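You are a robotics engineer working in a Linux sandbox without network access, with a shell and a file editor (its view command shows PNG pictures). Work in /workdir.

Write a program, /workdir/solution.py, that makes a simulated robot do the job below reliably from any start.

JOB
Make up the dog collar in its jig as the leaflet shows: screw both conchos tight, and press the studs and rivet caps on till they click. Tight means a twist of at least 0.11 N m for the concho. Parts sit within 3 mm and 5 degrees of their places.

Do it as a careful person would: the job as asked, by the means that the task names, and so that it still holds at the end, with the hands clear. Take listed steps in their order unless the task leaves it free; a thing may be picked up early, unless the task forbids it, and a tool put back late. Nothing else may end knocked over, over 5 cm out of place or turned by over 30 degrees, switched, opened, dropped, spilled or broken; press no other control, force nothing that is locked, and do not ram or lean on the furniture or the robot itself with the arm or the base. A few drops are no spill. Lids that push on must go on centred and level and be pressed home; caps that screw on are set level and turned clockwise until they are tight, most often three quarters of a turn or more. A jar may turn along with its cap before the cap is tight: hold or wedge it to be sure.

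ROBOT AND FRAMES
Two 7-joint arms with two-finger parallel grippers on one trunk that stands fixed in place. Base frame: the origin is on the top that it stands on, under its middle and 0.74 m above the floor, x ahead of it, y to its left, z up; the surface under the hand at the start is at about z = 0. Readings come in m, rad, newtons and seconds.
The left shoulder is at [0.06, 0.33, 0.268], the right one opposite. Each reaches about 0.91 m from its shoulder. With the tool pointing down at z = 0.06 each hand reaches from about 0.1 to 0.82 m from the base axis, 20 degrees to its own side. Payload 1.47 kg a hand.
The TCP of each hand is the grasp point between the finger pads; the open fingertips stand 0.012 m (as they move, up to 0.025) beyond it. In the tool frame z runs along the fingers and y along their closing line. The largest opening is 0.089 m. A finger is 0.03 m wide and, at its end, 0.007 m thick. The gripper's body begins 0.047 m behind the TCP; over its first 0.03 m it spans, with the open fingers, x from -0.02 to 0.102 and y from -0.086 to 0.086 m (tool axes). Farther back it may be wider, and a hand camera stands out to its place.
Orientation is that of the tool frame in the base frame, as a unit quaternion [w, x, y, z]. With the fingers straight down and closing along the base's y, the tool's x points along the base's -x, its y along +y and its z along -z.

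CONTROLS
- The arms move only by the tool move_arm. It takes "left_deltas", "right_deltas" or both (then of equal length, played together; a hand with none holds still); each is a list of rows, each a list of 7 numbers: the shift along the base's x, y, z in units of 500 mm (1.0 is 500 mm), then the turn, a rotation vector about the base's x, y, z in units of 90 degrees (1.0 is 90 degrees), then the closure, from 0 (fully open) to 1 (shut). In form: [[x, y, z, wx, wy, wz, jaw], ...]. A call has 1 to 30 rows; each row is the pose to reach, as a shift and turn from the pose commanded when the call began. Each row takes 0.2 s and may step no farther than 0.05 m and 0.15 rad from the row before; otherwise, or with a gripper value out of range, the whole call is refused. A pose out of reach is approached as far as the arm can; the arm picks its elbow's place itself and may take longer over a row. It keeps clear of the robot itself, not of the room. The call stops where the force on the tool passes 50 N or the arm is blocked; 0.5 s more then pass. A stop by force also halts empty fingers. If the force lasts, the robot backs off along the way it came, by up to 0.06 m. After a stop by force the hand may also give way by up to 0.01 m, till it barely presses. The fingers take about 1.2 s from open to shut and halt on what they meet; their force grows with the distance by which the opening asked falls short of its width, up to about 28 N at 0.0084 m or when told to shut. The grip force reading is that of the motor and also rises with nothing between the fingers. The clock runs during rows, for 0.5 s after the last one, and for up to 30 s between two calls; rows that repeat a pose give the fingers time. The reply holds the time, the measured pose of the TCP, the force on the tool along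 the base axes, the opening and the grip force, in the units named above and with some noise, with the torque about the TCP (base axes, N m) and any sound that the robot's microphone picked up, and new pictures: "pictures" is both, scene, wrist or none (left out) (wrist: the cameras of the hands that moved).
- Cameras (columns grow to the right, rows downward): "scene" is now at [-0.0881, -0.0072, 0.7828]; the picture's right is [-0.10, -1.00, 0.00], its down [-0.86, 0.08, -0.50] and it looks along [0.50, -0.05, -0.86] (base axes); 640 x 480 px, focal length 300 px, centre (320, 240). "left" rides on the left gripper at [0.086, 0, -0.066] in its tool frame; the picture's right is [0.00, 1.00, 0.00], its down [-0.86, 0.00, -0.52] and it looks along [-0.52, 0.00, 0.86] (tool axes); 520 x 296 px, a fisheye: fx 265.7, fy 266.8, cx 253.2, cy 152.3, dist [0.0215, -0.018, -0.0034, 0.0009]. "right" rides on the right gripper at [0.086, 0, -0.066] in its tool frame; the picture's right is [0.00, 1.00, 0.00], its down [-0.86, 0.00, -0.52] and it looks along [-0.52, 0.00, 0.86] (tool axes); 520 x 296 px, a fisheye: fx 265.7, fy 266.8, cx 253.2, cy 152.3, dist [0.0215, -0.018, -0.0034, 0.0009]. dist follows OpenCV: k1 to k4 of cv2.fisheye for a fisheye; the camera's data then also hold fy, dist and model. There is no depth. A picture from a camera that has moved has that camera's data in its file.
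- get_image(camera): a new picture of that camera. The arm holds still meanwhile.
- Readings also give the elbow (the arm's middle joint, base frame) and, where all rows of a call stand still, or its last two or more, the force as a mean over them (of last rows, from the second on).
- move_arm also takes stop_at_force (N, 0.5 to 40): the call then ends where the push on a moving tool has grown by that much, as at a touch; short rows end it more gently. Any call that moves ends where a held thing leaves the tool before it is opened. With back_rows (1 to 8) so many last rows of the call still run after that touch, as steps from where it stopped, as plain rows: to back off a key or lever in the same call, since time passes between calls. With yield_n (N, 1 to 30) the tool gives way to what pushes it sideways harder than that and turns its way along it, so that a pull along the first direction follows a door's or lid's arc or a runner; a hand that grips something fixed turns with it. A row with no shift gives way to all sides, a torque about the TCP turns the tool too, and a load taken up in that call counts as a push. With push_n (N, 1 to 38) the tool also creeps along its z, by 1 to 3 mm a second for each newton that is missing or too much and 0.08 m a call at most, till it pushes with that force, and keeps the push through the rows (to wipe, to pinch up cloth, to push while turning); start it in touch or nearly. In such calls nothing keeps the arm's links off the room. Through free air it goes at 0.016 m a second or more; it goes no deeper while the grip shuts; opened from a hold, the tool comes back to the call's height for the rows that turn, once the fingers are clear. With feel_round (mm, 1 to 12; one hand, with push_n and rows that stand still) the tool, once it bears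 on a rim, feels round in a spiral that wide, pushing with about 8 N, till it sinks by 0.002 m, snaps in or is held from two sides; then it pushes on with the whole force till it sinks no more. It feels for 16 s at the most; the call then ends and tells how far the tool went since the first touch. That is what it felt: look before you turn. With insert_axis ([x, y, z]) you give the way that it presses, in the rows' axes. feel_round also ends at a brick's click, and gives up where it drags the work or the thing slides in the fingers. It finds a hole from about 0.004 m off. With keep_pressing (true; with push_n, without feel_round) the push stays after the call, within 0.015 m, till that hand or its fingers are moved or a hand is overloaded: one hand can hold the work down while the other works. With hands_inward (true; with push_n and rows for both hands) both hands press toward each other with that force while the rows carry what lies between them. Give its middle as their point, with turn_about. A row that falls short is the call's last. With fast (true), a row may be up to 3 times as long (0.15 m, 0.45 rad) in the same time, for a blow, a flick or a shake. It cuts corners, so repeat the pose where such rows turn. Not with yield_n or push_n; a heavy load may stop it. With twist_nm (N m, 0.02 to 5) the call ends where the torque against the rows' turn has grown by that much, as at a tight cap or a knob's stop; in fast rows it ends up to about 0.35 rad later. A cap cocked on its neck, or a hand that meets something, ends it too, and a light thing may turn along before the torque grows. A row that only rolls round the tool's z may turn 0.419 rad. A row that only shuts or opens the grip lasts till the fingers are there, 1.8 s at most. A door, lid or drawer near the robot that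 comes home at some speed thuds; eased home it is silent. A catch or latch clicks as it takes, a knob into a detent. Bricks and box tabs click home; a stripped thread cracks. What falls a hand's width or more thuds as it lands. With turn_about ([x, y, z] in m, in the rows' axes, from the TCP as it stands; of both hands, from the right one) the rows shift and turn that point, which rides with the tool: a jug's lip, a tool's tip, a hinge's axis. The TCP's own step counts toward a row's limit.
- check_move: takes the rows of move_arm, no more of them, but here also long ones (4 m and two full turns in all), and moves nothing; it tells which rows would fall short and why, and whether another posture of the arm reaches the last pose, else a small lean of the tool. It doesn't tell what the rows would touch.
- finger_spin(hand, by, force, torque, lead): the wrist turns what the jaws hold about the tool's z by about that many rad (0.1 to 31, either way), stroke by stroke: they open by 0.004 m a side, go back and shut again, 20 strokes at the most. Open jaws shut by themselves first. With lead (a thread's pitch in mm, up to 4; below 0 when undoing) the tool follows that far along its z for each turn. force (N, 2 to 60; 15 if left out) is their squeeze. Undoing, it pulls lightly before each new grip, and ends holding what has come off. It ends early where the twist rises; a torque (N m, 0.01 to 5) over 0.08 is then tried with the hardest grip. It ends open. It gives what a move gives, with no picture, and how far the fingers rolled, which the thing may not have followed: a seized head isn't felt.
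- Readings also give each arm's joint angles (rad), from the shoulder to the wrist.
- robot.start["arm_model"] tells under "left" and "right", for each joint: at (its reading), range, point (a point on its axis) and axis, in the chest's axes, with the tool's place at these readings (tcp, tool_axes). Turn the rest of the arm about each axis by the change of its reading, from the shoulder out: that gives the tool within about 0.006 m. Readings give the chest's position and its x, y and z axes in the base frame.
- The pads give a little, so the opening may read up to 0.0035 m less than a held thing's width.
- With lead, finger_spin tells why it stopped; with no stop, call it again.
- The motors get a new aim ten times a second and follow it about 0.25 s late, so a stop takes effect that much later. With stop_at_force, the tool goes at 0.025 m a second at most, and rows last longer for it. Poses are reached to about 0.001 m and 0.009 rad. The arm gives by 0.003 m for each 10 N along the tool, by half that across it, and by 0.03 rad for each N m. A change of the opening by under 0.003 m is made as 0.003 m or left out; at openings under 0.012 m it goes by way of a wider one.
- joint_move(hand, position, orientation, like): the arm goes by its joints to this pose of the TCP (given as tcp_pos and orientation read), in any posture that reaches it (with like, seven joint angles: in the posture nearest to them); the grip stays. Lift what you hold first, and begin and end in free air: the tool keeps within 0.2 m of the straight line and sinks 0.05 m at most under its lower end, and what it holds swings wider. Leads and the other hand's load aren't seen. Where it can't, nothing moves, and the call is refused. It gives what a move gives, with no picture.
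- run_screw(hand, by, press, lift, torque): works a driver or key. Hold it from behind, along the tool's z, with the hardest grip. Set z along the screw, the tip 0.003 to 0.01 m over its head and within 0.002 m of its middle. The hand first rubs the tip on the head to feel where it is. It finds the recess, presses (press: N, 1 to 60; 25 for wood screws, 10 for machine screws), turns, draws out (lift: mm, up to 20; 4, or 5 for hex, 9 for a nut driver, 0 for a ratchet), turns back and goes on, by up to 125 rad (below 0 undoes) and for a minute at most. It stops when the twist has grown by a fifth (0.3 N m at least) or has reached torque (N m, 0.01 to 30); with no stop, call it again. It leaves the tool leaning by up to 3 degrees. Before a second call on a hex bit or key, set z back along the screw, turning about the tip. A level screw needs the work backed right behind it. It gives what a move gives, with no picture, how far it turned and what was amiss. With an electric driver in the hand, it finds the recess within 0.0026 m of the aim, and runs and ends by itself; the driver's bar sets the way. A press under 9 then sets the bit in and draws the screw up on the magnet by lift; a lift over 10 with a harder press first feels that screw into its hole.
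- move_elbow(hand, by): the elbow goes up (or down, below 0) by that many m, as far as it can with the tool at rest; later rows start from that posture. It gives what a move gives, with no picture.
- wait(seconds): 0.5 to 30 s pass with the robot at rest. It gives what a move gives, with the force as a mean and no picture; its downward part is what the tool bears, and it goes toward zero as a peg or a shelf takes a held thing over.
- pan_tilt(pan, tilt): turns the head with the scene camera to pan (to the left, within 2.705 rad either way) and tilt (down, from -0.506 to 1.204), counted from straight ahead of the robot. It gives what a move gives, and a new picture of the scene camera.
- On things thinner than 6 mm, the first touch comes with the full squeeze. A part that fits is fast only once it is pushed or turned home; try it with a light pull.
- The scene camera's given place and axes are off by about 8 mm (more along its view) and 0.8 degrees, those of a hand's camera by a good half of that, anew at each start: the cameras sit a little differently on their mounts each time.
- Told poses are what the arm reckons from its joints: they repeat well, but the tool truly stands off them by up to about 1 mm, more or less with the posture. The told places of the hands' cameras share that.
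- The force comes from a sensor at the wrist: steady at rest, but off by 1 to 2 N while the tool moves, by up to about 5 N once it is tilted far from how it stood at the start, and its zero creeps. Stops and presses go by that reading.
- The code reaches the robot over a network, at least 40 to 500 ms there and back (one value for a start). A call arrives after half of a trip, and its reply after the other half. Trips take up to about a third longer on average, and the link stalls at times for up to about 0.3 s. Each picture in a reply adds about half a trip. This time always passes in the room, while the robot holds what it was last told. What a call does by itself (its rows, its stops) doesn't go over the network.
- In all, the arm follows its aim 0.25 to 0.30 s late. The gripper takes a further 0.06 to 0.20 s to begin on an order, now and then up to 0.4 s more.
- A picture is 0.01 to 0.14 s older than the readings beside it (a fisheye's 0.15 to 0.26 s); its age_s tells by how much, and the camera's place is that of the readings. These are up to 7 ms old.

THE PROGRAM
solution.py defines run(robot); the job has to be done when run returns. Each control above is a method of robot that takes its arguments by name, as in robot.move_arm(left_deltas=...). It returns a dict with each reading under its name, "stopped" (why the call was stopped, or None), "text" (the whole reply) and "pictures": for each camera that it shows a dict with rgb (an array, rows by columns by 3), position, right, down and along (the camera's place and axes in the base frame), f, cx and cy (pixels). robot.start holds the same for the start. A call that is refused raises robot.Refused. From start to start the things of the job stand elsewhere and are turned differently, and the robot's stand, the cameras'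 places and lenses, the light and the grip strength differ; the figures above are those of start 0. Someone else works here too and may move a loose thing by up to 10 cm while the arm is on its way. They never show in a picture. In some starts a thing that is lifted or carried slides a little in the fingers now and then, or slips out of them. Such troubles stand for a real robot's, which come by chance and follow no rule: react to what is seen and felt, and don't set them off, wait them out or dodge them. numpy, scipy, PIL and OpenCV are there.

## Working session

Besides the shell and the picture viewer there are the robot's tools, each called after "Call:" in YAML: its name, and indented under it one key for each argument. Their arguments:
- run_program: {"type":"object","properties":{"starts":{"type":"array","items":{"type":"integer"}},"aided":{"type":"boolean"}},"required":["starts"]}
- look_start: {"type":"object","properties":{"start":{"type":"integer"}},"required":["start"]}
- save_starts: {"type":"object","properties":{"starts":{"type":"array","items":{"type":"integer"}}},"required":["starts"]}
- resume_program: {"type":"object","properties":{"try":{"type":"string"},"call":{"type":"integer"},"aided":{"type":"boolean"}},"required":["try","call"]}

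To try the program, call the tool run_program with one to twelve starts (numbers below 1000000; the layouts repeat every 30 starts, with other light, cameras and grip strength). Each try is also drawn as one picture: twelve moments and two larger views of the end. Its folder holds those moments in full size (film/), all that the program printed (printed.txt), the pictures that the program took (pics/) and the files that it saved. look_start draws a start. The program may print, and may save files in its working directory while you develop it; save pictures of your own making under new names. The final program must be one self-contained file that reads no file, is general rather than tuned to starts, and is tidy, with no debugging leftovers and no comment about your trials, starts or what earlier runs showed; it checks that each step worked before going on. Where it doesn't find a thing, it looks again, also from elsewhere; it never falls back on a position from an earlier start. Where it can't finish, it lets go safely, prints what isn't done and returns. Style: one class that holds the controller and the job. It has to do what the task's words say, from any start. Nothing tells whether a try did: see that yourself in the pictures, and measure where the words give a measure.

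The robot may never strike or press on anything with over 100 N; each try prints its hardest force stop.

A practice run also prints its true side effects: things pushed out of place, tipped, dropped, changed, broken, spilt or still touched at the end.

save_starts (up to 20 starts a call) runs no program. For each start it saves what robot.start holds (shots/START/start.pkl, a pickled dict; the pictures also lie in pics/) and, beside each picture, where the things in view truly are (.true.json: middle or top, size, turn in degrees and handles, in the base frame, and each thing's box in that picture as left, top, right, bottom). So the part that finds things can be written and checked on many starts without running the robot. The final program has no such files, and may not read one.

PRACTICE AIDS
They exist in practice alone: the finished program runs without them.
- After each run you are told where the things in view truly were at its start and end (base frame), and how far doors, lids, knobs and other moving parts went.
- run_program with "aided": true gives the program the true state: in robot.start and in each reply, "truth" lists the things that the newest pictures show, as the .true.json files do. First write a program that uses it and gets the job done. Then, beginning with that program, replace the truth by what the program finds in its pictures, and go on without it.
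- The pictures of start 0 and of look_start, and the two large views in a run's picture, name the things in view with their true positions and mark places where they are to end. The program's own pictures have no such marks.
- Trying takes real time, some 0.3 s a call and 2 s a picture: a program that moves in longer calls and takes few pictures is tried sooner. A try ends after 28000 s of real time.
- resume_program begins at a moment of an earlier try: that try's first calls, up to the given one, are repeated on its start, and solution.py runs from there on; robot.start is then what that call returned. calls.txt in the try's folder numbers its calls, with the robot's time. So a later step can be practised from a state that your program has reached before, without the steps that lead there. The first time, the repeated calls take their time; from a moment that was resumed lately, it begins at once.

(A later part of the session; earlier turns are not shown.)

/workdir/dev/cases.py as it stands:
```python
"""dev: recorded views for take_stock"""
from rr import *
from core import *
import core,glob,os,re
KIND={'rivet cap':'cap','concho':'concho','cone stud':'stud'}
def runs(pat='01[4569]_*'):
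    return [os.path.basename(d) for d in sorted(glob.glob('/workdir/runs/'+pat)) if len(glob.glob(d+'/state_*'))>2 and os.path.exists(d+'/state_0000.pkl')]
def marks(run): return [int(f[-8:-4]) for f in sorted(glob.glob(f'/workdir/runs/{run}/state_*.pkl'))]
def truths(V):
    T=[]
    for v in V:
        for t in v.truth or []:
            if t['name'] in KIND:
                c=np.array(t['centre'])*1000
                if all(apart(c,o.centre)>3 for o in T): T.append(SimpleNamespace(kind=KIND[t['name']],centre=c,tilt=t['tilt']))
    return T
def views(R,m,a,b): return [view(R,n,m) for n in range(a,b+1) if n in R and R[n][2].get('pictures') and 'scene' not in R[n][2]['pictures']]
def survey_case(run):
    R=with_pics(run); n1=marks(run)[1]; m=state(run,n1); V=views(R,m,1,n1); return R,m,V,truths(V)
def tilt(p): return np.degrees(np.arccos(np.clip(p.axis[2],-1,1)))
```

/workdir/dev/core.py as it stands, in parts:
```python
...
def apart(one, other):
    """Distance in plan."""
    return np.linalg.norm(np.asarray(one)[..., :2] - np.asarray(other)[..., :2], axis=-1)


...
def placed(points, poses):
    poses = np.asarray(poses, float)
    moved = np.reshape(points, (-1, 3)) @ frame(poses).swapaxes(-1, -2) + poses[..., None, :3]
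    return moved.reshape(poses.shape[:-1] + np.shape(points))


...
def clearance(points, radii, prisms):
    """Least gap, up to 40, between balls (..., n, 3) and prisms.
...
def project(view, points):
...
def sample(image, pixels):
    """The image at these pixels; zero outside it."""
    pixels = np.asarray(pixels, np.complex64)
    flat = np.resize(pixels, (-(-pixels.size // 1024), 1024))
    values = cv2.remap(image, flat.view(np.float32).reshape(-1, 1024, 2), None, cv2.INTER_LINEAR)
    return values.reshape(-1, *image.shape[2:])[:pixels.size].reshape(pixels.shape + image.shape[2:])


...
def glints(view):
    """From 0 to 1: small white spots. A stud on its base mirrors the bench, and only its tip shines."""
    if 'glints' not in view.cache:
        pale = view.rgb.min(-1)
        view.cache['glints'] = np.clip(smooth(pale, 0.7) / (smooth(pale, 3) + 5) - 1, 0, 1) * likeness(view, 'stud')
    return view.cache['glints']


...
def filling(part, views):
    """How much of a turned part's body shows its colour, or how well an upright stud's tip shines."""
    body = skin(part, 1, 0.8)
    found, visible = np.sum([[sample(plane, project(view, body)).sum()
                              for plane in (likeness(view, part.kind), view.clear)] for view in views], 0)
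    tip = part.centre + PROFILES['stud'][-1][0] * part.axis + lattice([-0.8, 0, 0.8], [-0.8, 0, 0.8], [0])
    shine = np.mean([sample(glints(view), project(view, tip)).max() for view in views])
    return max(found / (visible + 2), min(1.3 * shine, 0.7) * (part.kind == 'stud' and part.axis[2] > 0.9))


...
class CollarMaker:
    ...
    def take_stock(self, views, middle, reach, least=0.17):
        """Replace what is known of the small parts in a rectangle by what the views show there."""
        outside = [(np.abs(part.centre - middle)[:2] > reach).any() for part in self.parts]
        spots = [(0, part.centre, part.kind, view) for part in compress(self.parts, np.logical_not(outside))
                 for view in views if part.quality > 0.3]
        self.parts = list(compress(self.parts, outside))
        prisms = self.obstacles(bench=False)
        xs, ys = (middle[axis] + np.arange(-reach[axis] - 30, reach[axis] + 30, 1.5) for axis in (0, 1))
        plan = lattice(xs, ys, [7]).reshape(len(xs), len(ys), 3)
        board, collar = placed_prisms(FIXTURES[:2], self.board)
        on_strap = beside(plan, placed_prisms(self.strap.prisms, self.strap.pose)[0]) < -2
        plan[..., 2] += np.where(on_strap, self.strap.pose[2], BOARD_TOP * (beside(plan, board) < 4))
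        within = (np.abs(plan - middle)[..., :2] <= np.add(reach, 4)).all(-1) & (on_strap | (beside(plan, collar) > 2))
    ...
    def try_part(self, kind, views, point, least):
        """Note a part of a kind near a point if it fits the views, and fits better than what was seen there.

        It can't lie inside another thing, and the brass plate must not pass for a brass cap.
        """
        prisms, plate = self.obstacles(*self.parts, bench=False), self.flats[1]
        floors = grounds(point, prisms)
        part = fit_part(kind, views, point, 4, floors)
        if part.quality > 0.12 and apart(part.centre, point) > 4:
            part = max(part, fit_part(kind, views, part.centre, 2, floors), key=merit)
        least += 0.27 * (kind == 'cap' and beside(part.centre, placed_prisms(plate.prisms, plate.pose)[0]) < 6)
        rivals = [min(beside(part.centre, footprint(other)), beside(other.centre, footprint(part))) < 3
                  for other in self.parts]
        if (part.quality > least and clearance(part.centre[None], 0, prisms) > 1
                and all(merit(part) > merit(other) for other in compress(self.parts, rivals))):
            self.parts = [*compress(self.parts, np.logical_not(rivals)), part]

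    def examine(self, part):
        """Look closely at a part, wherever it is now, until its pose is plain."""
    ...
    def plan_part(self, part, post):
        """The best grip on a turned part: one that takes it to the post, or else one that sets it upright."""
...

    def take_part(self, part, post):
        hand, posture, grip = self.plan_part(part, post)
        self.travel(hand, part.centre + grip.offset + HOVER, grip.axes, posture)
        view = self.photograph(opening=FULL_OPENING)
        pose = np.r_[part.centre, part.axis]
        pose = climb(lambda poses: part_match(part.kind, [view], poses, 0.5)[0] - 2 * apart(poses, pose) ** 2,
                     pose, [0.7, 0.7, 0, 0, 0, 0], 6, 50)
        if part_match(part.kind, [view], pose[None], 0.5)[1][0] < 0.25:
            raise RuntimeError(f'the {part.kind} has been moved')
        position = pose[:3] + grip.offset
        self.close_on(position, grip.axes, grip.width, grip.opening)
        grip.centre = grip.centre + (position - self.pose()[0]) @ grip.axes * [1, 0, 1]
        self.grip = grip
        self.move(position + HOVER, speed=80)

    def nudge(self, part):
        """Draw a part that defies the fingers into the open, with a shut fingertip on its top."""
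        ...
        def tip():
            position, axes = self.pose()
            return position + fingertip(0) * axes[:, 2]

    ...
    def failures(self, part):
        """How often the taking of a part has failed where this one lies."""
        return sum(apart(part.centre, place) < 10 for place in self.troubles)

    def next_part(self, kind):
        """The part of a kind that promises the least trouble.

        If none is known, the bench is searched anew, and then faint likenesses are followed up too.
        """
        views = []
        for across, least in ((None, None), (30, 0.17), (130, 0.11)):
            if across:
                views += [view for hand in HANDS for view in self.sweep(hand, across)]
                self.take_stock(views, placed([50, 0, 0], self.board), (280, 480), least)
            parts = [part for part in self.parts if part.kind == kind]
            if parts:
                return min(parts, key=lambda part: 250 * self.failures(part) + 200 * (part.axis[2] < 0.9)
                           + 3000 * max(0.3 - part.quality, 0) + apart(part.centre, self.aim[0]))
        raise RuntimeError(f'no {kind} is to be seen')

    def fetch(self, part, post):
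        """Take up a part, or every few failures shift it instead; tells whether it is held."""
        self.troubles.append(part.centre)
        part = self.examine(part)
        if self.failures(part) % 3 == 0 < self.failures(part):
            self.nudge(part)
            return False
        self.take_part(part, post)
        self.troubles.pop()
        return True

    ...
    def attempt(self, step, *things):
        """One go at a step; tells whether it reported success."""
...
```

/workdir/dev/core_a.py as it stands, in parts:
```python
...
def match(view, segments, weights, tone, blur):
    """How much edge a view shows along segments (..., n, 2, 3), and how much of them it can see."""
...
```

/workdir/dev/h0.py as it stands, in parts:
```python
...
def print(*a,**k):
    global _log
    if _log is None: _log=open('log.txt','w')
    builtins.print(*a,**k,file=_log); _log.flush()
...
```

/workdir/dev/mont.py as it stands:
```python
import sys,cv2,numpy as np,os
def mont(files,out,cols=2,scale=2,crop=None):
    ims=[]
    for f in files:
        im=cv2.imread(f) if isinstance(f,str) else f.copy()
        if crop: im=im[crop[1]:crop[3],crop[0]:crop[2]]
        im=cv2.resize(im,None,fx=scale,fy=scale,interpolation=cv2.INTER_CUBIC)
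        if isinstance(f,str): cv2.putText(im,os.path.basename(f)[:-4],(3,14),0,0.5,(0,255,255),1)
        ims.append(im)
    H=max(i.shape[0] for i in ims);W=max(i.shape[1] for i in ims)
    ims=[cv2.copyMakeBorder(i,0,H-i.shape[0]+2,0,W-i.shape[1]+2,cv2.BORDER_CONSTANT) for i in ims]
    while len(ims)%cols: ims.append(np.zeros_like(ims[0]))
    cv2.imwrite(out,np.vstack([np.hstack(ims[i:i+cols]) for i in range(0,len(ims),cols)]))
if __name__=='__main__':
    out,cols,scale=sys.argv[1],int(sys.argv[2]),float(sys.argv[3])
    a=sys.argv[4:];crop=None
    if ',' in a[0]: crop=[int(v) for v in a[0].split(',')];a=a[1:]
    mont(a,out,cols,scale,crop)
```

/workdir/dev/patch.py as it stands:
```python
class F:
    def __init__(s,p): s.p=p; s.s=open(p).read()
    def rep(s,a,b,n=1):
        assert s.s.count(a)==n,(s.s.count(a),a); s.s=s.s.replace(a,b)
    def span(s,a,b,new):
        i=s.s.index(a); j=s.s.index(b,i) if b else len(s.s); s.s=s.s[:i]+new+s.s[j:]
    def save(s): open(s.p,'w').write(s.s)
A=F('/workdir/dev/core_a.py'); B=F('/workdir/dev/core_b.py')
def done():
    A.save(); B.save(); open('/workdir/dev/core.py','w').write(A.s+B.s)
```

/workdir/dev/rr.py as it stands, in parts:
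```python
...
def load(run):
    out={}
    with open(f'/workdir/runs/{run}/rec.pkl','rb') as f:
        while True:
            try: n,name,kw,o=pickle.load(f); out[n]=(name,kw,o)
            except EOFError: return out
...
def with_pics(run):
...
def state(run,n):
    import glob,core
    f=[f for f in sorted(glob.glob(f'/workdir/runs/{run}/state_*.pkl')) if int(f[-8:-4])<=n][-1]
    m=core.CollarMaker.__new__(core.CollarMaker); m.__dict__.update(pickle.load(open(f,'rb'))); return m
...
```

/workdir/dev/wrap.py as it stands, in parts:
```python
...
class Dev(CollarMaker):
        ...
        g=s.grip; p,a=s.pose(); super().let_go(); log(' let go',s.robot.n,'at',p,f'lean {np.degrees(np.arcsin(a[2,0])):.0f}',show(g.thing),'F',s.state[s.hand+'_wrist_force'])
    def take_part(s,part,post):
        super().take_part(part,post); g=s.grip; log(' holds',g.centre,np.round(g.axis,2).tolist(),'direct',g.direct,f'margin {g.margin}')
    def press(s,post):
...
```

View /workdir/dev/out.png

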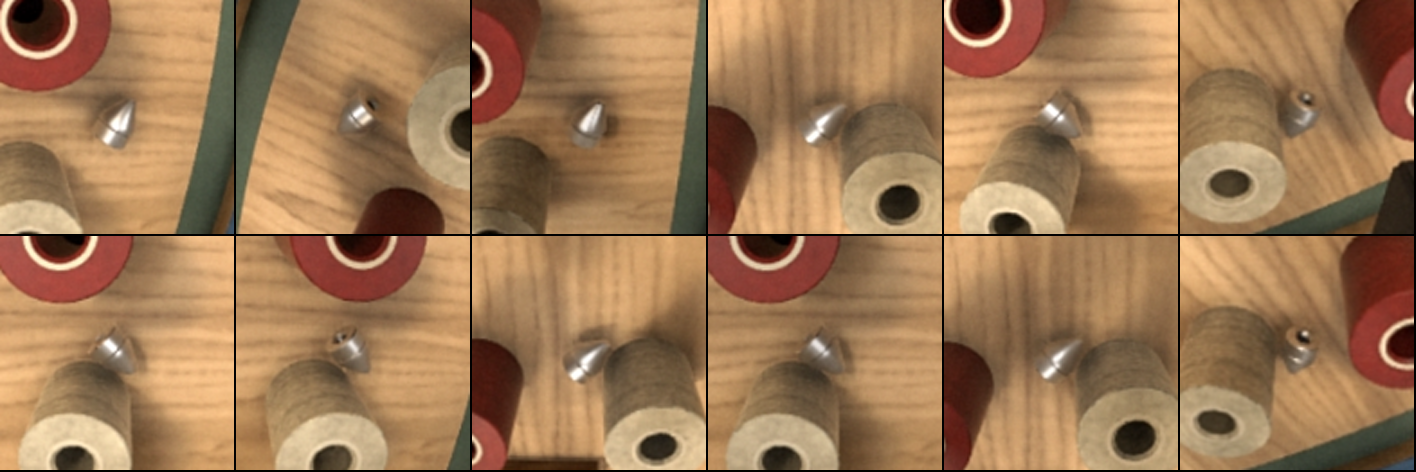

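```bash
cd /workdir; cp dev/core.py dev/core_old.py; cat > dev/p_tmp.py <<'E'
from patch import *
A.rep('''    """How much of a turned part's body shows its colour, or how well an upright stud's tip shines."""''','''    """How much of a turned part's body shows its colour, or how well a stud shines: if upright, at its tip."""''')
A.rep('''    shine = np.mean([sample(glints(view), project(view, tip)).max() for view in views])
    return max(found / (visible + 2), min(1.3 * shine, 0.7) * (part.kind == 'stud' and part.axis[2] > 0.9))''','''    shine = np.mean([sample(glints(view), project(view, tip if part.axis[2] > 0.9 else body)).max() for view in views])
    return max(found / (visible + 2), min(1.3 * shine, 0.7) * (part.kind == 'stud'))''')
done()
E
dev/py p_tmp.py
cat > dev/stock.py <<'E'
"""dev: survey recall: stock.py module pattern..."""
from cases import *
import importlib,time
mod=importlib.import_module(sys.argv[1]); L=pickle.load(open('layouts.pkl','rb'))
for run in sum((runs(p) for p in sys.argv[2:]),[]):
    R,m,V,T=survey_case(run); m.__class__=mod.CollarMaker; m.parts=[]; m.grip=None
    T=[SimpleNamespace(kind=KIND[t['name']],centre=np.array(t['centre'])*1000,tilt=t['tilt']) for t in L[int(run.split('start')[1])%30] if t['name'] in KIND]
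    t=time.process_time(); m.take_stock(V,placed([50,0,0],m.board),(240,480),0.11); t=time.process_time()-t
    out=[]; real=[]
    for tr in T:
        p=min(m.parts,key=lambda p:apart(p.centre,tr.centre))
        if apart(p.centre,tr.centre)>5 or p.kind!=tr.kind: out.append(f'MISS {tr.kind} {tr.centre[:2].round()} t{tr.tilt}')
        else: real.append(p)
    for p in m.parts:
        if min(apart(p.centre,tr.centre) for tr in T)>5: out.append(f'G{p.kind[:2]} {p.quality:.2f}/{p.score:.0f}'+(f'@{p.centre[:2].round()}' if p.score>2 else ''))
    a=min(real,key=lambda p:p.quality); b=min(real,key=lambda p:p.score)
    print(run[9:],f'{t:.0f}s real {a.quality:.2f}/{a.score:.0f} {b.quality:.2f}/{b.score:.1f}',' | '.join(out),flush=True)
E
(timeout 560 dev/py stock.py core '036_*' '030_start18*' '030_start19*' > /tmp/s1.txt 2>&1 &  timeout 560 dev/py stock.py core '034_*' '030_start20*' > /tmp/s2.txt 2>&1; wait); cat /tmp/s1.txt /tmp/s2.txt | cut -c1-200
```

```text
230 68s real 0.37/19 0.37/18.8 
231 72s real 0.25/18 0.33/16.9 Gst 0.15/1 | Gst 0.16/-2
232 65s real 0.26/10 0.26/9.9 Gst 0.15/3@[ 364. -436.] | Gst 0.12/-1
233 64s real 0.26/17 0.33/11.3 Gst 0.16/-1
234 50s real 0.32/15 0.39/10.7 
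235 53s real 0.36/13 0.36/13.4 Gst 0.21/4@[405.  60.] | Gst 0.14/-1 | Gst 0.13/-2
236 69s real 0.25/1 0.25/1.3 Gst 0.13/5@[ 252. -387.] | Gst 0.12/5@[160. 190.] | Gst 0.11/7@[404. -11.] | Gst 0.16/-1
237 47s real 0.32/68 0.41/15.9 Gca 0.13/7@[403. 179.] | Gst 0.13/0 | Gca 0.12/7@[ 404. -191.]
238 57s real 0.36/15 0.36/14.5 
220 55s real 0.31/6 0.31/5.8 
221 53s real 0.25/22 0.28/10.2 
222 65s real 0.39/20 0.43/16.5 
223 76s real 0.27/5 0.27/4.9 Gst 0.12/-1 | Gst 0.13/-0
224 47s real 0.27/11 0.27/10.9 Gst 0.16/4@[451. 148.]
225 40s real 0.35/27 0.36/19.7 Gst 0.12/-0 | Gst 0.14/2@[404. 270.] | Gst 0.12/-2 | Gst 0.15/5@[ 234. -266.] | Gst 0.21/10@[231. 156.] | Gst 0.13/-2
226 47s real 0.32/14 0.32/13.8 Gst 0.17/2@[ 276. -269.]
227 40s real 0.19/3 0.19/3.2 Gst 0.12/-4
228 49s real 0.46/22 0.51/19.6 Gst 0.14/-1
229 48s real 0.31/27 0.39/16.5 
```

```bash
cd /workdir; cat > dev/p_tmp.py <<'E'
from patch import *
B.rep("for view in views if part.quality > 0.3]","for view in views if part.quality > 0.23]")
B.rep("if (part.quality > least and clearance(","if (part.quality > least and part.score > 0 and clearance(")
B.rep('''    def take_part(self, part, post):
        hand, posture, grip = self.plan_part(part, post)
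''','''    def take_part(self, hand, posture, grip):
        part = grip.thing
''')
B.span('''        """Take up a part, or every few failures''','''        self.troubles.pop()''','''        """Take up a part; with no grip on it, and every few failures, shift it instead. Tells whether it is held."""
        self.troubles.append(part.centre)
        part = self.examine(part)
        self.troubles[-1] = part.centre
        plan = self.failures(part) % 3 and self.attempt(self.plan_part, part, post)
        if not plan:
            self.nudge(part)
            return False
        self.take_part(*plan)
''')
B.rep('''        If none is known, the bench is searched anew, and then faint likenesses are followed up too.
''','''        If none is known, or it keeps failing, the bench is searched anew, and then faint likenesses count too.
''')
B.rep('''            parts = [part for part in self.parts if part.kind == kind]
            if parts:
''','''            parts = [part for part in self.parts if part.kind == kind]
            if any(self.failures(part) % 5 < 4 or across == 130 for part in parts):
''')
done()
E
dev/py p_tmp.py; sed -i 's/def take_part(s,part,post):/def take_part(s,*a):/; s/super().take_part(part,post); g/super().take_part(*a); g/' dev/wrap.py; grep -n "take_part\|plan_part" dev/*.py | grep -v "^dev/core" | head; awk 'length>120' dev/core.py
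cat > dev/t_tmp.py <<'E'
from cases import *
R=with_pics('036_start232')
for n,(a,b),P in ((773,(774,786),[293,-495,7]),(796,(797,806),[290,-492,8.]),(807,(808,817),[297,-516,7.]),(818,(819,824),[297,-516,7.])):
    m=state('036_start232',n); m.grip=None; V=views(R,m,a,b)[:3]; m.take_stock(V,np.array(P),(45,45)); print([(p.kind,p.centre,round(p.quality,2),round(p.score),round(p.doubt,2)) for p in m.parts])
E
dev/py t_tmp.py; cat dev/cfg.json; cat solution.py
```

```text
dev/dry.py:77:    def take_part(s,part,post):
dev/dry.py:79:        try: super().take_part(part,post)
dev/mem.py:13:for n in ('overview','sweep','find_spools','take_stock','plan_flat','plan_part','set_down'): watch(core.CollarMaker,n)
dev/p_tmp.py:4:B.rep('''    def take_part(self, part, post):
dev/p_tmp.py:5:        hand, posture, grip = self.plan_part(part, post)
dev/p_tmp.py:6:''','''    def take_part(self, hand, posture, grip):
dev/p_tmp.py:13:        plan = self.failures(part) % 3 and self.attempt(self.plan_part, part, post)
dev/p_tmp.py:17:        self.take_part(*plan)
dev/t_243.py:7:part=min(m.parts,key=lambda p:apart(p.centre,[228,-441])); h,q,g=m.plan_part(part,m.posts[9]); print(h,q,g.direct,g.axis,g.centre)
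dev/wrap.py:99:    def take_part(s,*a):
[('stud', array([ 289.9, -494.2,    6.8]), np.float64(0.23), 17, np.float64(0.34))]
[('stud', array([ 297.5, -515.8,    6.8]), np.float64(0.24), 25, np.float64(0.55))]
[('stud', array([ 297.3, -516. ,    6.8]), np.float64(0.34), 23, np.float64(0.05))]
[('stud', array([ 297.4, -516.1,    6.8]), np.float64(0.25), 19, np.float64(0.0))]
{"bad":14,"time":3000}
import sys; sys.path.insert(0,'/workdir/dev')
from wrap import run
```

```bash
cd /workdir; sed -i 's/def take_part(s,part,post):/def take_part(s,*a):\n        part=a[2].thing/; s/try: super().take_part(part,post)/try: super().take_part(*a)/' dev/dry.py; sed -n 74,86p dev/dry.py; echo '{"bad":14,"time":4000,"state":"/workdir/runs/036_start232/state_0796.pkl"}' > dev/cfg.json; sed -n '794,798p' runs/036_start232/calls.txt
```

```text
                s.note.append(f'{s.hand[0]}{p.kind[:2]}{s.t0:.0f}>{t:.0f}'+(str(p.centre[:2].round()) if s.t0<1 else ''))
                p.axis=UP if t<32 else tilted(np.pi/2,np.arctan2(p.axis[1],p.axis[0])); p.centre[2]=12+extent(p.kind,p.axis,-UP)
        else: g.thing.pose[2]=g.thing.seat[2]
    def take_part(s,*a):
        part=a[2].thing
        s.t0=np.degrees(np.arccos(part.axis[2])); s.cur=part
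        try: super().take_part(*a)
        except RuntimeError as e: raise RuntimeError(f'{e} take {part.kind} {(part.centre-s.board[:3]).round()} tilt {s.t0:.0f}')
    def press(s,post): s.clicked=False; super().press(post); post.covered=True; return True
    def screw(s,post): s.between=25; r=super().screw(post); s.between=0; return r
    def next_part(s,kind):
        assert any(p.kind==kind for p in s.parts); return super().next_part(kind)
    def take_stock(s,*a): pass
794 1827.9 s joint_move
795 1829.9 s move_arm
796 1830.9 s move_arm
797 1832.4 s joint_move
798 1834.6 s move_arm
```

Call:
resume_program:
  try: "036_start232"
  call: 796

```text
start 232: the program ran to its end; ended at 2087 s after 105 calls; force stops 0; side effects: none; picture: runs/037_start232/film.png
truly, at the start (base frame, m): tan face strap middle [0.363, -0.105, 0.024], turned -90.0 degrees; brass collar plate middle [0.288, -0.03, 0.022], turned -90.0 degrees; red rosette middle [0.288, -0.205, 0.023], turned -90.0 degrees; red rosette middle [0.288, -0.265, 0.023], turned -90.0 degrees; lead ring tab middle [0.361, 0.157, 0.036], turned -90.0 degrees; rivet cap middle [0.322, 0.016, 0.018], turned -43.0 degrees; rivet cap middle [0.415, -0.079, 0.006], turned 7.0 degrees; concho middle [0.411, -0.233, 0.007], turned 37.0 degrees; concho middle [0.368, -0.452, 0.007], turned -168.0 degrees; cone stud middle [0.352, 0.208, 0.019], turned 51.0 degrees; cone stud middle [0.434, 0.115, 0.007], turned 69.0 degrees; cone stud middle [0.409, -0.008, 0.007], turned 139.0 degrees; cone stud middle [0.29, -0.41, 0.019], turned -13.0 degrees; cone stud middle [0.29, -0.494, 0.007], turned -116.0 degrees; cone stud middle [0.389, -0.37, 0.019], turned 17.0 degrees; collar leaflet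 middle [0.561, 0.005, 0.133], turned -96.0 degrees
truly, at the end (base frame, m): tan face strap middle [0.21, -0.092, 0.018], turned -90.0 degrees; brass collar plate middle [0.209, -0.094, 0.021], turned -90.0 degrees; red rosette middle [0.21, 0.003, 0.021], turned -90.0 degrees; red rosette middle [0.21, -0.19, 0.021], turned -91.0 degrees; lead ring tab middle [0.21, 0.082, 0.034], turned -89.0 degrees; concho middle [0.21, 0.003, 0.029], turned 122.0 degrees; concho middle [0.21, -0.189, 0.029], turned -138.0 degrees; cone stud middle [0.21, -0.035, 0.029], turned -70.0 degrees; cone stud middle [0.21, -0.227, 0.029], turned -7.0 degrees; cone stud middle [0.21, -0.259, 0.029], turned -6.0 degrees; cone stud middle [0.21, -0.151, 0.029], turned 99.0 degrees; folded orange t-shirt middle [0.114, 0.666, 0.029], turned -89.0 degrees; folded orange t-shirt middle [0.131, 0.671, 0.009], turned -91.0 degrees; orange t-shirt middle [0.537, 0.703, 0.048], its own corners (two of the hem, then the upper outer ends) [[0.443, 0.695, 0.007], [0.547, 0.721, 0.006], [0.456, 0.577, 0.016], [0.468, 0.762, 0.005]], the middle of its top edge [0.646, 0.671, 0.008], 12% lying open; washing box middle [0.545, 0.68, 0.043], turned -90.0 degrees
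Setback: no hand can get there.
Setback: no hand can get there.
The collar is made up.
```

```bash
cd /workdir; cut -c1-220 runs/037_start232/log.txt; cat > dev/exp_tab.py <<'E'
tab=[f for f in m.flats if f.name=='tab'][0]
m.setbacks=1
log('lay',m.lay(tab))
m.run()
E
echo '{"bad":14,"time":4000,"state":"/workdir/runs/036_start239/state_0315.pkl","exp":"/workdir/dev/exp_tab.py"}' > dev/cfg.json
```

```text
== 796 t=1831 cpu=1 make_room stud on post 10
== 796 t=1831 cpu=1 fasten stud on post 10
 examined 802 <stud [ 297.5 -516.     6.8] tilt 90 az 46 q 0.34 d 0.39> 
 NUDGE 802 <stud [ 297.5 -516.     6.8] tilt 90 az 46 q 0.34 d 0.39>
 nudged 809 [ 274.3 -492.4   87.3] <stud [ 293.6 -506.8    6.8] tilt 90 az 46 q 0.34 d 0.39>
== 809 t=1863 cpu=5 fasten stud on post 10
 examined 815 <stud [ 294.9 -504.8    5.6] tilt 119 az 22 q 0.42 d 0.12> 
 NUDGE 815 <stud [ 294.9 -504.8    5.6] tilt 119 az 22 q 0.42 d 0.12>
 nudged 822 [ 279.6 -493.9   89.4] <stud [ 291.  -495.6    5.6] tilt 119 az 22 q 0.42 d 0.12>
== 822 t=1897 cpu=8 fasten stud on post 10
 examined 832 <stud [ 290.7 -498.1    6.8] tilt 90 az 2 q 0.24 d 0.19> 
 closed 838 right aim [ 290.  -487.3   27.6] at [ 289.5 -486.8   28.1] x [0.03, -1.0, 0.09] width 18.0 for 18.0
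 holds [ 9.4  0.  22.2] [0.0, -1.0, -0.0] direct False margin 9.0
 let go 843 at [ 342.3 -114.6   42.4] lean 0 <stud [ 351.5 -112.1   20. ] tilt 90 az 105 q 0.24 d 0.19> F [-0.1, -0.6, 0.1]
== 844 t=1965 cpu=23 fasten stud on post 10
 examined 850 <stud [ 353.8 -111.1   18.8] tilt 91 az 104 q 0.46 d 0.55> 
 closed 856 right aim [ 352.3 -103.9   39.6] at [ 352.4 -103.7   39.3] x [-0.24, 0.97, -0.09] width 13.7 for 13.6
 holds [-6.5  0.  21.2] [1.0, 0.0, -0.08] direct False margin 9.0
 let go 861 at [281.5  31.5  39. ] lean 60 <stud [266.5  31.6  20. ] tilt 26 az 180 q 0.46 d 0.55> F [0.0, -1.0, 0.8]
== 863 t=2010 cpu=28 fasten stud on post 10
 examined 869 <stud [271.4  31.7  21.1] tilt 0 az -148 q 0.37 d 0.25> 
 closed 879 left aim [271.2  31.8  38.4] at [271.2  32.1  38.4] x [-0.47, -0.88, 0.0] width 14.0 for 13.6
 holds [ 0.3  0.  17.3] [0.0, 0.0, -1.0] direct True margin 9.0
    fit bright 1 q 1.25 moved [-0.5 -0.4  0.2] [0.2 0.  0. ]
 register 882 [ 279.4 -105.     0. ] [0.3 0.  0. ] change [-0.5 -0.4  0. ] [0.2 0.  0. ]
 gauged 885 0.4
 felt 887 True calls 2 aim [ 210.2 -259.7   47.2] at [ 210.3 -259.8   47.4] entered<50.5 grip [-0.3  0.  17.7]
 let go 888 at [ 210.3 -259.8   47.4] lean -0 <stud [ 210.5 -259.4   33.3] tilt 0 az -143 q 0.37 d 0.25> F [0.8, -1.6, -0.1]
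 pressed 898 True covered True  [ 1.2 -1.8  5.1] [ 0.3 -0.2  9.5] [ 0.6 -0.7 13. ] [ 1.1 -1.3 15.1] [ 1.  -1.3 21.6]
END 901 2087.3 31.84734509
```

Call:
resume_program:
  try: "036_start239"
  call: 315

```text
start 239: the program ran to its end; ended at 1666 s after 402 calls; force stops 0; side effects: none; picture: runs/038_start239/film.png
truly, at the start (base frame, m): tan face strap middle [0.413, -0.005, 0.024], turned -90.0 degrees; brass collar plate middle [0.338, 0.07, 0.022], turned -90.0 degrees; red rosette middle [0.338, -0.105, 0.023], turned -90.0 degrees; red rosette middle [0.338, -0.165, 0.023], turned -90.0 degrees; lead ring tab middle [0.411, 0.257, 0.036], turned -90.0 degrees; rivet cap middle [0.371, 0.236, 0.018], turned 126.0 degrees; rivet cap middle [0.481, 0.128, 0.006], turned 111.0 degrees; concho middle [0.461, -0.094, 0.012], turned -7.0 degrees; concho middle [0.375, -0.369, 0.007], turned 124.0 degrees; cone stud middle [0.331, 0.323, 0.019], turned 142.0 degrees; cone stud middle [0.352, 0.191, 0.019], turned -77.0 degrees; cone stud middle [0.504, -0.044, 0.007], turned -37.0 degrees; cone stud middle [0.336, -0.351, 0.006], turned -76.0 degrees; cone stud middle [0.423, -0.348, 0.006], turned 108.0 degrees; cone stud middle [0.391, -0.346, 0.007], turned -164.0 degrees; collar board middle [0.33, -0.005, 0.013], turned -90.0 degrees
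truly, at the end (base frame, m): tan face strap middle [0.26, 0.008, 0.018], turned -90.0 degrees; brass collar plate middle [0.259, 0.007, 0.021], turned -90.0 degrees; red rosette middle [0.26, 0.103, 0.021], turned -90.0 degrees; red rosette middle [0.26, -0.089, 0.021], turned -90.0 degrees; lead ring tab middle [0.26, 0.183, 0.034], turned -90.0 degrees; rivet cap middle [0.26, -0.017, 0.028], turned 72.0 degrees; concho middle [0.26, 0.103, 0.029], turned 55.0 degrees; concho middle [0.26, -0.089, 0.029], turned 180.0 degrees; cone stud middle [0.26, -0.159, 0.029], turned 105.0 degrees; cone stud middle [0.26, -0.127, 0.029], turned -147.0 degrees; cone stud middle [0.26, -0.051, 0.029], turned 161.0 degrees; folded orange t-shirt middle [0.164, 0.766, 0.029], turned -89.0 degrees; folded orange t-shirt middle [0.181, 0.771, 0.009], turned -91.0 degrees
The collar is made up.
```

```bash
cd /workdir; head -12 runs/038_start239/log.txt | cut -c1-200; grep -h -B4 -A0 "SETBACK" runs/036_start23[3-8]/log.txt runs/036_start23[01]/log.txt runs/036_start256/log.txt | cut -c1-230 | head -70; grep -B14 "does not go over" runs/036_start232/log.txt | cut -c1-200; grep -A14 "does not go over" runs/036_start232/log.txt | cut -c1-200
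```

```text
    fallen q 0.92 [410.9 257.1  25. ] [-0.2  0.   0. ] from [412.5 256.6  20. ] [-1.6  0.   0. ]
 found 325 tab [410.9 257.1  25. ] [-0.2  0.   0. ] 
    fit bright 5 q 1.30 moved [-0.7 -0.2  0.7] [-0.1  0.   0. ]
 register 325 [329.8  -5.3   0. ] [-0.  0.  0.] change [-0.7 -0.2  0. ] [-0.1  0.   0. ]
    fit dark 1 q 1.11 moved [ 0.  -0.2  0. ] [0.2 0.  0. ]
 closed 331 right aim [410.9 242.9  43.8] at [411.  243.1  43.8] x [-0.0, -1.0, 0.0] width 22.0 for 22.0
 holds tab [-13.8   0.   18.8] w 22 sink 2.5 lean 0.0 margin 9.0 direct True [0.0, 0.0, -1.0]
    fit dark 1 q 1.00 moved [-1.   0.3  0. ] [-0.3  0.   0. ]
    fit bright 1 q 1.32 moved [-0.1  0.4  0.5] [0. 0. 0.]
 register 335 [329.7  -4.9   0. ] [-0.  0.  0.] change [-0.1  0.4  0. ] [0. 0. 0.]
 felt 338 True calls 2 aim [260.8 169.1  46.3] at [260.8 169.3  46.3] entered<47.8 grip [-14.    1.   18.8]
 let go 339 at [260.8 169.3  46.3] lean -0 tab F [-0.1, -0.2, -0.2]
 register 89 [279.7 -54.9  -0. ] [0.1 0.  0. ] change [1.2 0.1 0. ] [-0.  0.  0.]
== 89 t=198 cpu=117 fasten cap on post 5
 examined 95 <cap [313.9  95.   18. ] tilt 0 az 89 q 0.75 d 0.62> 
 closed 102 right aim [314.   95.   38.4] at [313.6  95.4  38.5] x [0.01, 1.0, 0.0] width 22.1 for 12.6
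!! SETBACK 102 fasten fetch take_part take_part close_on close_on the fingers did not close on the part as planned
== 103 t=225 cpu=120 fasten cap on post 5
!! SETBACK 115 fasten fetch examine examine the cap is not where it was expected
--
 pressed 411 True covered True  [ 0.  -1.   5.8] [-0.4 -0.1  8.6] [-1.  -2.  14.2] [-0.6 -1.3 17.2] [-1.1 -1.1 20.4] [ 1.1 -1.1  3.1]
== 411 t=1014 cpu=174 make_room stud on post 4
== 411 t=1014 cpu=174 fasten stud on post 4
 examined 417 <stud [267.7 281.5   6.5] tilt 101 az -34 q 0.50 d 0.28> 
!! SETBACK 417 fasten fetch take_part take_part plan_part choose no hand can get there
== 418 t=1029 cpu=178 fasten stud on post 4
 examined 424 <stud [268.2 280.8   6.7] tilt 93 az -33 q 0.48 d 0.51> 
!! SETBACK 424 fasten fetch take_part take_part plan_part choose no hand can get there
--
== 617 t=1425 cpu=222 make_room stud on post 10
== 617 t=1425 cpu=222 fasten stud on post 10
 examined 627 <stud [ 306.6 -392.6    5.6] tilt 119 az -2 q 0.40 d 0.46> 
 closed 634 right aim [ 305.1 -406.2   27.6] at [ 305.9 -406.9   31.8] x [-0.04, -1.0, -0.09] width 28.9 for 19.7
!! SETBACK 634 fasten fetch take_part take_part close_on close_on the fingers did not close on the part as planned
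== 635 t=1469 cpu=229 fasten stud on post 10
 examined 641 <stud [ 308.9 -391.7    5.6] tilt 119 az 10 q 0.45 d 0.24> 
 closed 650 left aim [ 307.7 -391.4   30.5] at [ 307.9 -392.9   33. ] x [0.14, -0.85, 0.5] width 28.9 for 19.7
!! SETBACK 650 fasten fetch take_part take_part close_on close_on the fingers met something on their way down
--
    fit red 2 q 1.00 moved [-0.2 -0.8 -2. ] [ 0.   3.  -1.5]
    fit bright 2 q 1.28 moved [ 0.3 -0.3  0.4] [-0.  0.  0.]
 register 169 [330.1  -4.9   0. ] [0.2 0.  0. ] change [ 0.3 -0.3  0. ] [-0.  0.  0.]
== 169 t=364 cpu=105 fasten concho on post 3
!! SETBACK 181 fasten fetch examine examine the concho is not where it was expected
--
 closed 203 right aim [489.  -84.7  26.4] at [488.8 -85.   26.6] x [-0.91, 0.42, 0.0] width 24.8 for 25.0
 holds [-0.   0.  19.4] [0.0, 0.0, -1.0] direct True margin 9.0
   . 205 joint_move [280.9  94.6  77. ] [-0.4, 0.4, 0.2] stopped (right hand): the held thing left the tool; the commanded pose is now the measured one
 let go 206 at [280.9  94.6  77. ] lean -0 <concho [280.9  94.5  24.5] tilt 0 az 138 q 0.76 d 0.37> F [0.6, 0.3, 0.1]
!! SETBACK 206 fasten put_on travel swing command the part slipped out of the fingers
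--
 examined 311 <concho [344.9 -37.6  24.6] tilt 97 az -102 q 0.32 d 0.31> 
 closed 317 left aim [342.3 -48.2  43.8] at [341.9 -47.8  43.5] x [-0.2, -0.96, -0.17] width 24.8 for 25.0
   . 318 move_arm [342.3 -48.6  94.4] [-0.4, -1.1, -0.4] stopped in row 4 (left hand): the held thing left the tool; the commanded pose is now the measured one
 let go 319 at [342.3 -48.6  94.4] lean -10 <concho [344.2 -39.3  20. ] tilt 97 az -102 q 0.32 d 0.31> F [-0.3, -1.2, -0.2]
!! SETBACK 319 fasten fetch take_part take_part move command the part slipped out of the fingers
--
== 117 t=278 cpu=127 make_room cap on post 6
== 117 t=278 cpu=127 fasten cap on post 6
 examined 123 <cap [ 471.6 -260.7    6. ] tilt 0 az 37 q 0.69 d 0.58> 
 closed 128 right aim [ 472.1 -264.5   26.4] at [ 471.5 -264.5   29.3] x [0.12, -0.99, 0.0] width 21.3 for 12.6
!! SETBACK 128 fasten fetch take_part take_part close_on close_on the fingers met something on their way down
== 129 t=306 cpu=131 fasten cap on post 6
 examined 135 <cap [ 471.4 -260.8    6. ] tilt 0 az 30 q 0.77 d 0.56> 
 closed 140 right aim [ 471.5 -260.6   26.4] at [ 471.8 -260.9   29. ] x [-0.0, 1.0, 0.0] width 21.6 for 12.6
!! SETBACK 140 fasten fetch take_part take_part close_on close_on the fingers met something on their way down
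--
    fit bright 2 q 1.25 moved [-0.   0.3  0.5] [0. 0. 0.]
 register 222 [278.9 -55.1   0. ] [-0.1  0.   0. ] change [-0.   0.3  0. ] [0. 0. 0.]
== 222 t=645 cpu=144 fasten concho on post 8
 examined 228 <concho [ 382.8 -314.4   19.1] tilt 0 az 150 q 0.77 d 0.32> 
!! SETBACK 230 fasten fetch take_part take_part the concho has been moved
== 230 t=667 cpu=149 fasten concho on post 8
!! SETBACK 245 fasten fetch examine examine the concho is not where it was expected
--
    fit dark 2 q 1.30 moved [ 0.9 -0.2 -1.2] [0.3 0.4 1.6]
    fit bright 2 q 1.20 moved [ 0.7 -0.2  0.2] [0. 0. 0.]
 register 301 [ 280.  -104.8    0. ] [0.1 0.  0. ] change [ 0.7 -0.2  0. ] [0. 0. 0.]
== 301 t=799 cpu=175 fasten stud on post 1
!! SETBACK 313 fasten fetch examine examine the stud is not where it was expected
 closed 331 left aim [361.6 156.9  42.7] at [361.7 157.6  42.8] x [1.0, 0.01, 0.0] width 40.0 for 40.0
 holds tab [-0.1  0.  17.8] w 40 sink 2.5 lean 0.0 margin 9.0 direct True [0.0, 0.0, -1.0]
    fit dark 1 q 0.89 moved [-0.4  1.4  0. ] [-0.1  0.   0. ]
    fit bright 1 q 1.00 moved [-0.1 -1.2  0.4] [0.2 0.  0. ]
 register 335 [ 280.1 -106.     0. ] [-0.  0.  0.] change [-0.1 -1.2  0. ] [0.2 0.  0. ]
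 felt 369 False calls 33 aim [210.7  80.7  45.3] at [212.2  81.7  52.4] entered<46.8 grip [-0.5 -1.4 17.8]
    fit dark 1 q 1.06 moved [-1.2  0.4 -1.3] [-0.2  0.   0. ]
    fit bright 1 q 1.00 moved [-0.1  0.4  0.6] [-0.  0.  0.]
 register 370 [ 280.  -105.6    0. ] [-0.1  0.   0. ] change [-0.1  0.4  0. ] [-0.  0.  0.]
 felt 404 False calls 33 aim [212.   80.7  46.6] at [213.1  82.1  54.1] entered<48.1 grip [-1.7 -1.8 19.1]
    fit dark 1 q 1.11 moved [-0.9  0.6 -0.8] [-0.4  0.   0. ]
    fit bright 1 q 0.99 moved [0.2 0.3 0.2] [-0.1  0.   0. ]
 register 405 [ 280.3 -105.3    0. ] [-0.1  0.   0. ] change [0.2 0.3 0. ] [-0.1  0.   0. ]
 felt 439 False calls 33 aim [213.3  80.4  47.4] at [214.8  81.2  55. ] entered<48.9 grip [-2.6 -2.5 19.9]
!! SETBACK 439 lay seat_flat seat_flat the tab does not go over the posts
!! SETBACK 439 lay seat_flat seat_flat the tab does not go over the posts
 let go 444 at [ 313.6 -107.8   36.7] lean -0 tab F [0.3, -1.2, 0.3]
== 445 t=1090 cpu=175 lay tab
    fallen q 1.22 [ 313.1 -107.7   16. ] [0.5 0.  0. ] from [ 316.1 -105.4   20. ] [2.6 0.  0. ]
 found 455 tab [ 313.1 -107.7   16. ] [0.5 0.  0. ] 
    fit bright 5 q 1.24 moved [0.  0.1 0.4] [0.1 0.  0. ]
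 register 455 [ 280.3 -105.2    0. ] [-0.  0.  0.] change [0.  0.1 0. ] [0.1 0.  0. ]
    fit dark 1 q 1.16 moved [0.1 0.4 0. ] [0.2 0.  0. ]
 closed 462 left aim [ 313.2 -115.7   40.5] at [ 313.4 -116.4   40.5] x [0.01, -0.97, -0.25] width 22.0 for 22.0
 holds tab [-2.8  0.  26. ] w 22 sink -0.3 lean -0.25 margin 9.0 direct True [-0.25, 0.0, -0.97]
    fit dark 1 q 0.94 moved [-1.6  0.1  0. ] [-0.2  0.   0. ]
    fit bright 1 q 1.21 moved [-0.5  0.1  0.8] [-0.1  0.   0. ]
 register 466 [ 279.8 -105.1    0. ] [-0.1  0.   0. ] change [-0.5  0.1  0. ] [-0.1  0.   0. ]
 felt 478 True calls 11 aim [211.7  73.8  49.5] at [210.7  73.3  50. ] entered<51.0 grip [-2.9  1.6 26. ]
 let go 479 at [210.7  73.3  50. ] lean -14 tab F [0.5, -1.1, -0.5]
```

```bash
cd /workdir; cat > dev/t_tmp.py <<'E'
import re,glob,os,collections
S=collections.defaultdict(list)
for d in sorted(glob.glob('/workdir/runs/0[123]*')):
    run=os.path.basename(d)
    if run<'019' or not os.path.exists(d+'/log.txt'): continue
    L=open(d+'/log.txt').read().split('\n'); key=None
    for l in L:
        g=re.match(r' holds (\w+) .* w (\d+) sink (\S+) lean (\S+)',l)
        if g: key=(g[1],g[2],'lean' if float(g[4]) else '')
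        elif l.startswith(' examined'): key=(l.split('<')[1].split()[0],'','')
        g=re.match(r' felt \d+ (\w+) calls (\d+)',l)
        if g and key: S[key].append(int(g[2]) if g[1]=='True' else 'X'+run[:3]+run[9:])
for k,v in sorted(S.items()): print(k,len(v),dict(sorted(collections.Counter(v).items(),key=lambda t:str(t[0]).zfill(3))))
E
dev/py t_tmp.py; grep -l "471.6 -260.7" runs/036*/log.txt
cat > dev/t_tmp.py <<'E'
from cases import *
from mont import mont
R=with_pics('036_start238'); m=state('036_start238',117); V=views(R,m,118,128)[-2:]
R=with_pics('036_start232'); m=state('036_start232',330); V+=views(R,m,327,440)[:4]
mont([np.ascontiguousarray(v.rgb[...,::-1]) for v in V],'/workdir/dev/out.png',3,1)
E
dev/py t_tmp.py
```

```text
('cap', '', '') 133 {2: 132, 5: 1}
('concho', '', '') 154 {2: 143, 5: 4, 8: 6, 11: 1}
('plate', '22', 'lean') 1 {2: 1}
('plate', '73', '') 36 {2: 28, 5: 8}
('plate', '73', 'lean') 1 {2: 1}
('rosette', '36', '') 68 {2: 59, 5: 6, 11: 2, 23: 1}
('rosette', '36', 'lean') 7 {2: 6, 8: 1}
('strap', '33', '') 38 {2: 34, 5: 4}
('stud', '', '') 335 {2: 328, 8: 7}
('tab', '22', '') 22 {2: 21, 11: 1}
('tab', '22', 'lean') 2 {2: 1, 11: 1}
('tab', '40', '') 14 {2: 5, 5: 2, 14: 3, 'X030202': 1, 'X036232': 3}
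('tab', '40', 'lean') 2 {2: 1, 14: 1}
runs/036_start238/log.txt
```

View /workdir/dev/out.png

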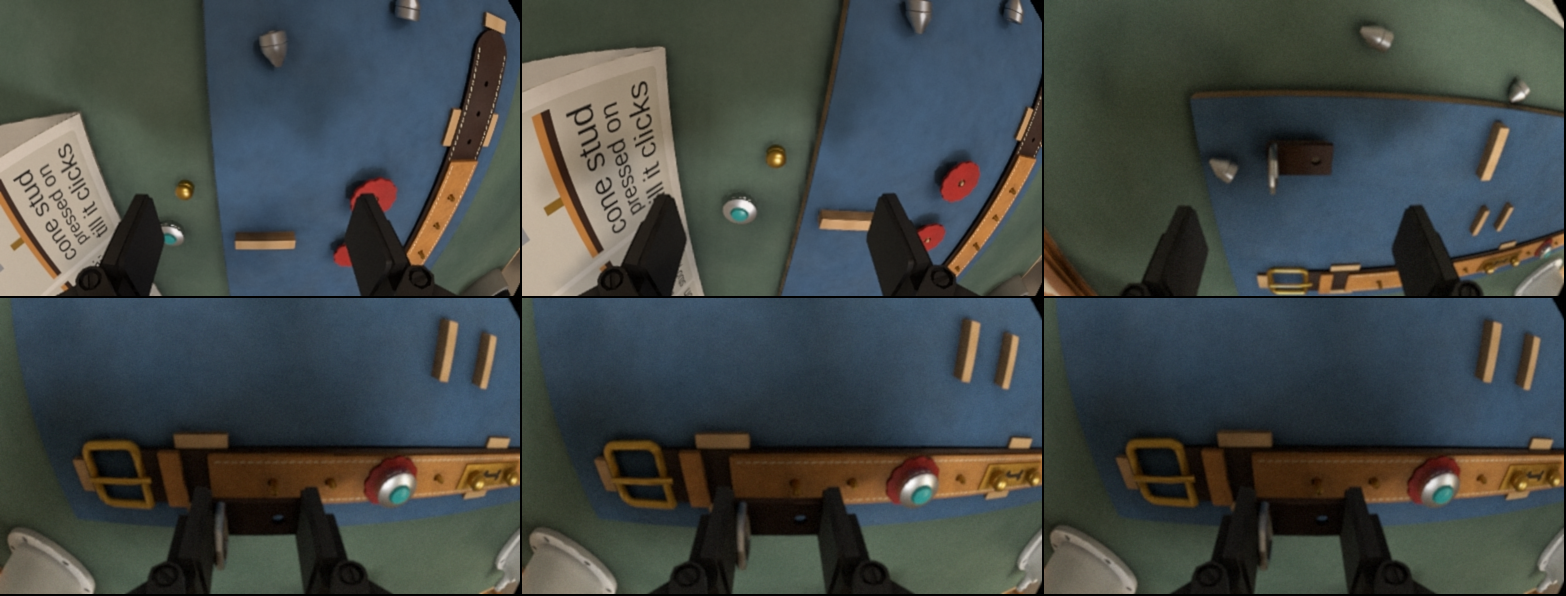

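```bash
cd /workdir; for f in runs/0[23]*/log.txt; do grep -A4 "holds tab.* w 40" $f | grep "felt" | sed "s|^|$(echo $f | cut -c6-17) |" | cut -c1-170; done; dev/py rr.py 036_start238 125-129 138-141 | cut -c1-260; grep -n "leaflet" runs/036_start238/log.txt | cut -c1-200; sed -n '/examined 135/,+12p' runs/036_start238/log.txt | cut -c1-200
```

```text
029_start124  felt 558 True calls 14 aim [252.8 181.1  47.6] at [253.2 182.3  47. ] entered<49.1 grip [11.2 -1.2 20.4]
029_start139  felt 577 True calls 2 aim [203.6 232.   47.8] at [203.4 231.9  47.9] entered<49.3 grip [-11.5   0.9  20.6]
030_start202  felt 324 False calls 33 aim [211.   81.   45.3] at [212.   82.3  52.8] entered<46.8 grip [-1.2 -1.3 17.8]
033_start213  felt 329 True calls 2 aim [209.1 131.9  45.2] at [208.9 132.   45.1] entered<46.7 grip [-0.1  1.7 17.7]
033_start219  felt 272 True calls 2 aim [209.5 181.3  46.5] at [209.5 181.8  46.2] entered<48.0 grip [-0.7 -1.5 19. ]
034_start222  felt 328 True calls 14 aim [259.   82.1  45.3] at [258.6  82.9  45.6] entered<46.8 grip [-0.7 -1.3 17.8]
034_start224  felt 278 True calls 2 aim [260.4 181.2  45.4] at [260.2 182.   46.2] entered<46.9 grip [-0.9 -1.9 17.9]
034_start243  felt 300 True calls 5 aim [209.9 130.8  45.7] at [211.  131.7  46.7] entered<47.2 grip [-0.6 -1.5 18.2]
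036_start232  felt 369 False calls 33 aim [210.7  80.7  45.3] at [212.2  81.7  52.4] entered<46.8 grip [-0.5 -1.4 17.8]
036_start235  felt 272 True calls 2 aim [208.7 132.5  45.7] at [209.3 132.7  45.8] entered<47.2 grip [ 1.3 -1.1 18.2]
036_start237  felt 453 True calls 5 aim [260.  181.3  46.1] at [261.2 181.8  46.3] entered<47.6 grip [ 0.7 -1.5 18.6]
036_start238  felt 363 True calls 14 aim [258.5  81.9  45.3] at [258.6  82.6  45.1] entered<46.8 grip [ 0.2 -1.  17.8]
036_start256  felt 270 True calls 2 aim [259.8 181.7  45.3] at [259.7 182.1  45.6] entered<46.8 grip [ 0.3 -1.1 17.8]
125 296.4 r move_ 2r[0. 0. 0.] {'pictures': 'wrist'} p[472.3 -264.8  76. ] F[0. -0.4 0.5] w88.7 g0.0 
126 299.8 r move_ 7r[0. 0.1 0. ] p[472.4 -264.8  75.9] F[0. -0.7 0.3] w21.3 g0.0 
127 302.6 r move_ 10r[0.  0. -37.] {'stop_at_force': 10} p[472.2 -264.7  39.7] F[-0.1 -0.3 0.3] w21.3 g0.1 
128 304.8 r move_ 6r[-0.1  0.1 -13. ] {'stop_at_force': 7} p[471.5 -264.5  29.3] F[-0.1 -0.5 1. ] w21.3 g0.6 stopped in row 6 (right hand): the force on the tool changed by as muc
129 306.1 r move_ 3r[0.  0. 55.7] p[471.5 -264.7  85.1] F[0.4 -0.4 0.6] w21.3 g0.1 

138 329.1 r move_ 7r[0. 0.2 0. ] p[471.4 -260.9  76.6] F[0.2 -0.3 0.4] w21.6 g0.0 
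139 331.9 r move_ 10r[0.  0. -37.] {'stop_at_force': 10} p[471.4 -261.  39.3] F[0.4 -0.6 0.4] w21.6 g0.0 
140 334.0 r move_ 6r[0.1  0.3 -13. ] {'stop_at_force': 7} p[471.8 -260.9  29. ] F[0.1 0. 1.1] w21.6 g0.1 stopped in row 6 (right hand): the force on the tool changed by as muc
141 335.4 r move_ 3r[0. 0. 56.] p[471.7 -261.  84.9] F[-0.1 -0.4 0.5] w21.6 g0.1 

5: board [ 329.5 -105.1    0. ] [-0.1  0.   0. ] leaflet [ 535.5 -109.7    0. ] [  2.5   0.  -59. ] mounts [ 2.  -0.4 -4.9  0.2  0.1 -0.2] [-0.5  3.6 -4.9  0.   0.1  0.2]
 examined 135 <cap [ 471.4 -260.8    6. ] tilt 0 az 30 q 0.77 d 0.56> 
 closed 140 right aim [ 471.5 -260.6   26.4] at [ 471.8 -260.9   29. ] x [-0.0, 1.0, 0.0] width 21.6 for 12.6
!! SETBACK 140 fasten fetch take_part take_part close_on close_on the fingers met something on their way down
== 141 t=335 cpu=136 fasten cap on post 6
 examined 147 <cap [ 471.4 -260.6    6. ] tilt 0 az 177 q 0.75 d 0.60> 
 NUDGE 147 <cap [ 471.4 -260.6    6. ] tilt 0 az 177 q 0.75 d 0.60>
 nudged 154 [ 481.4 -269.7   84.2] <cap [ 478.5 -267.7    6. ] tilt 0 az 177 q 0.75 d 0.60>
== 155 t=370 cpu=139 fasten cap on post 6
 examined 161 <cap [ 486.2 -276.6    6. ] tilt 0 az 84 q 0.77 d 0.58> 
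 closed 167 right aim [ 486.4 -276.6   26.4] at [ 486.9 -276.5   26.7] x [-0.16, 0.99, 0.0] width 12.8 for 12.6
 holds [ 0.   0.  20.7] [0.0, 0.0, -1.0] direct True margin 9.0
    fit bright 1 q 1.33 moved [-0.2 -0.  -0.2] [0.1 0.  0. ]
 register 170 [ 329.6 -105.7   -0. ] [0.2 0.  0. ] change [-0.2 -0.  -0. ] [0.1 0.  0. ]
```

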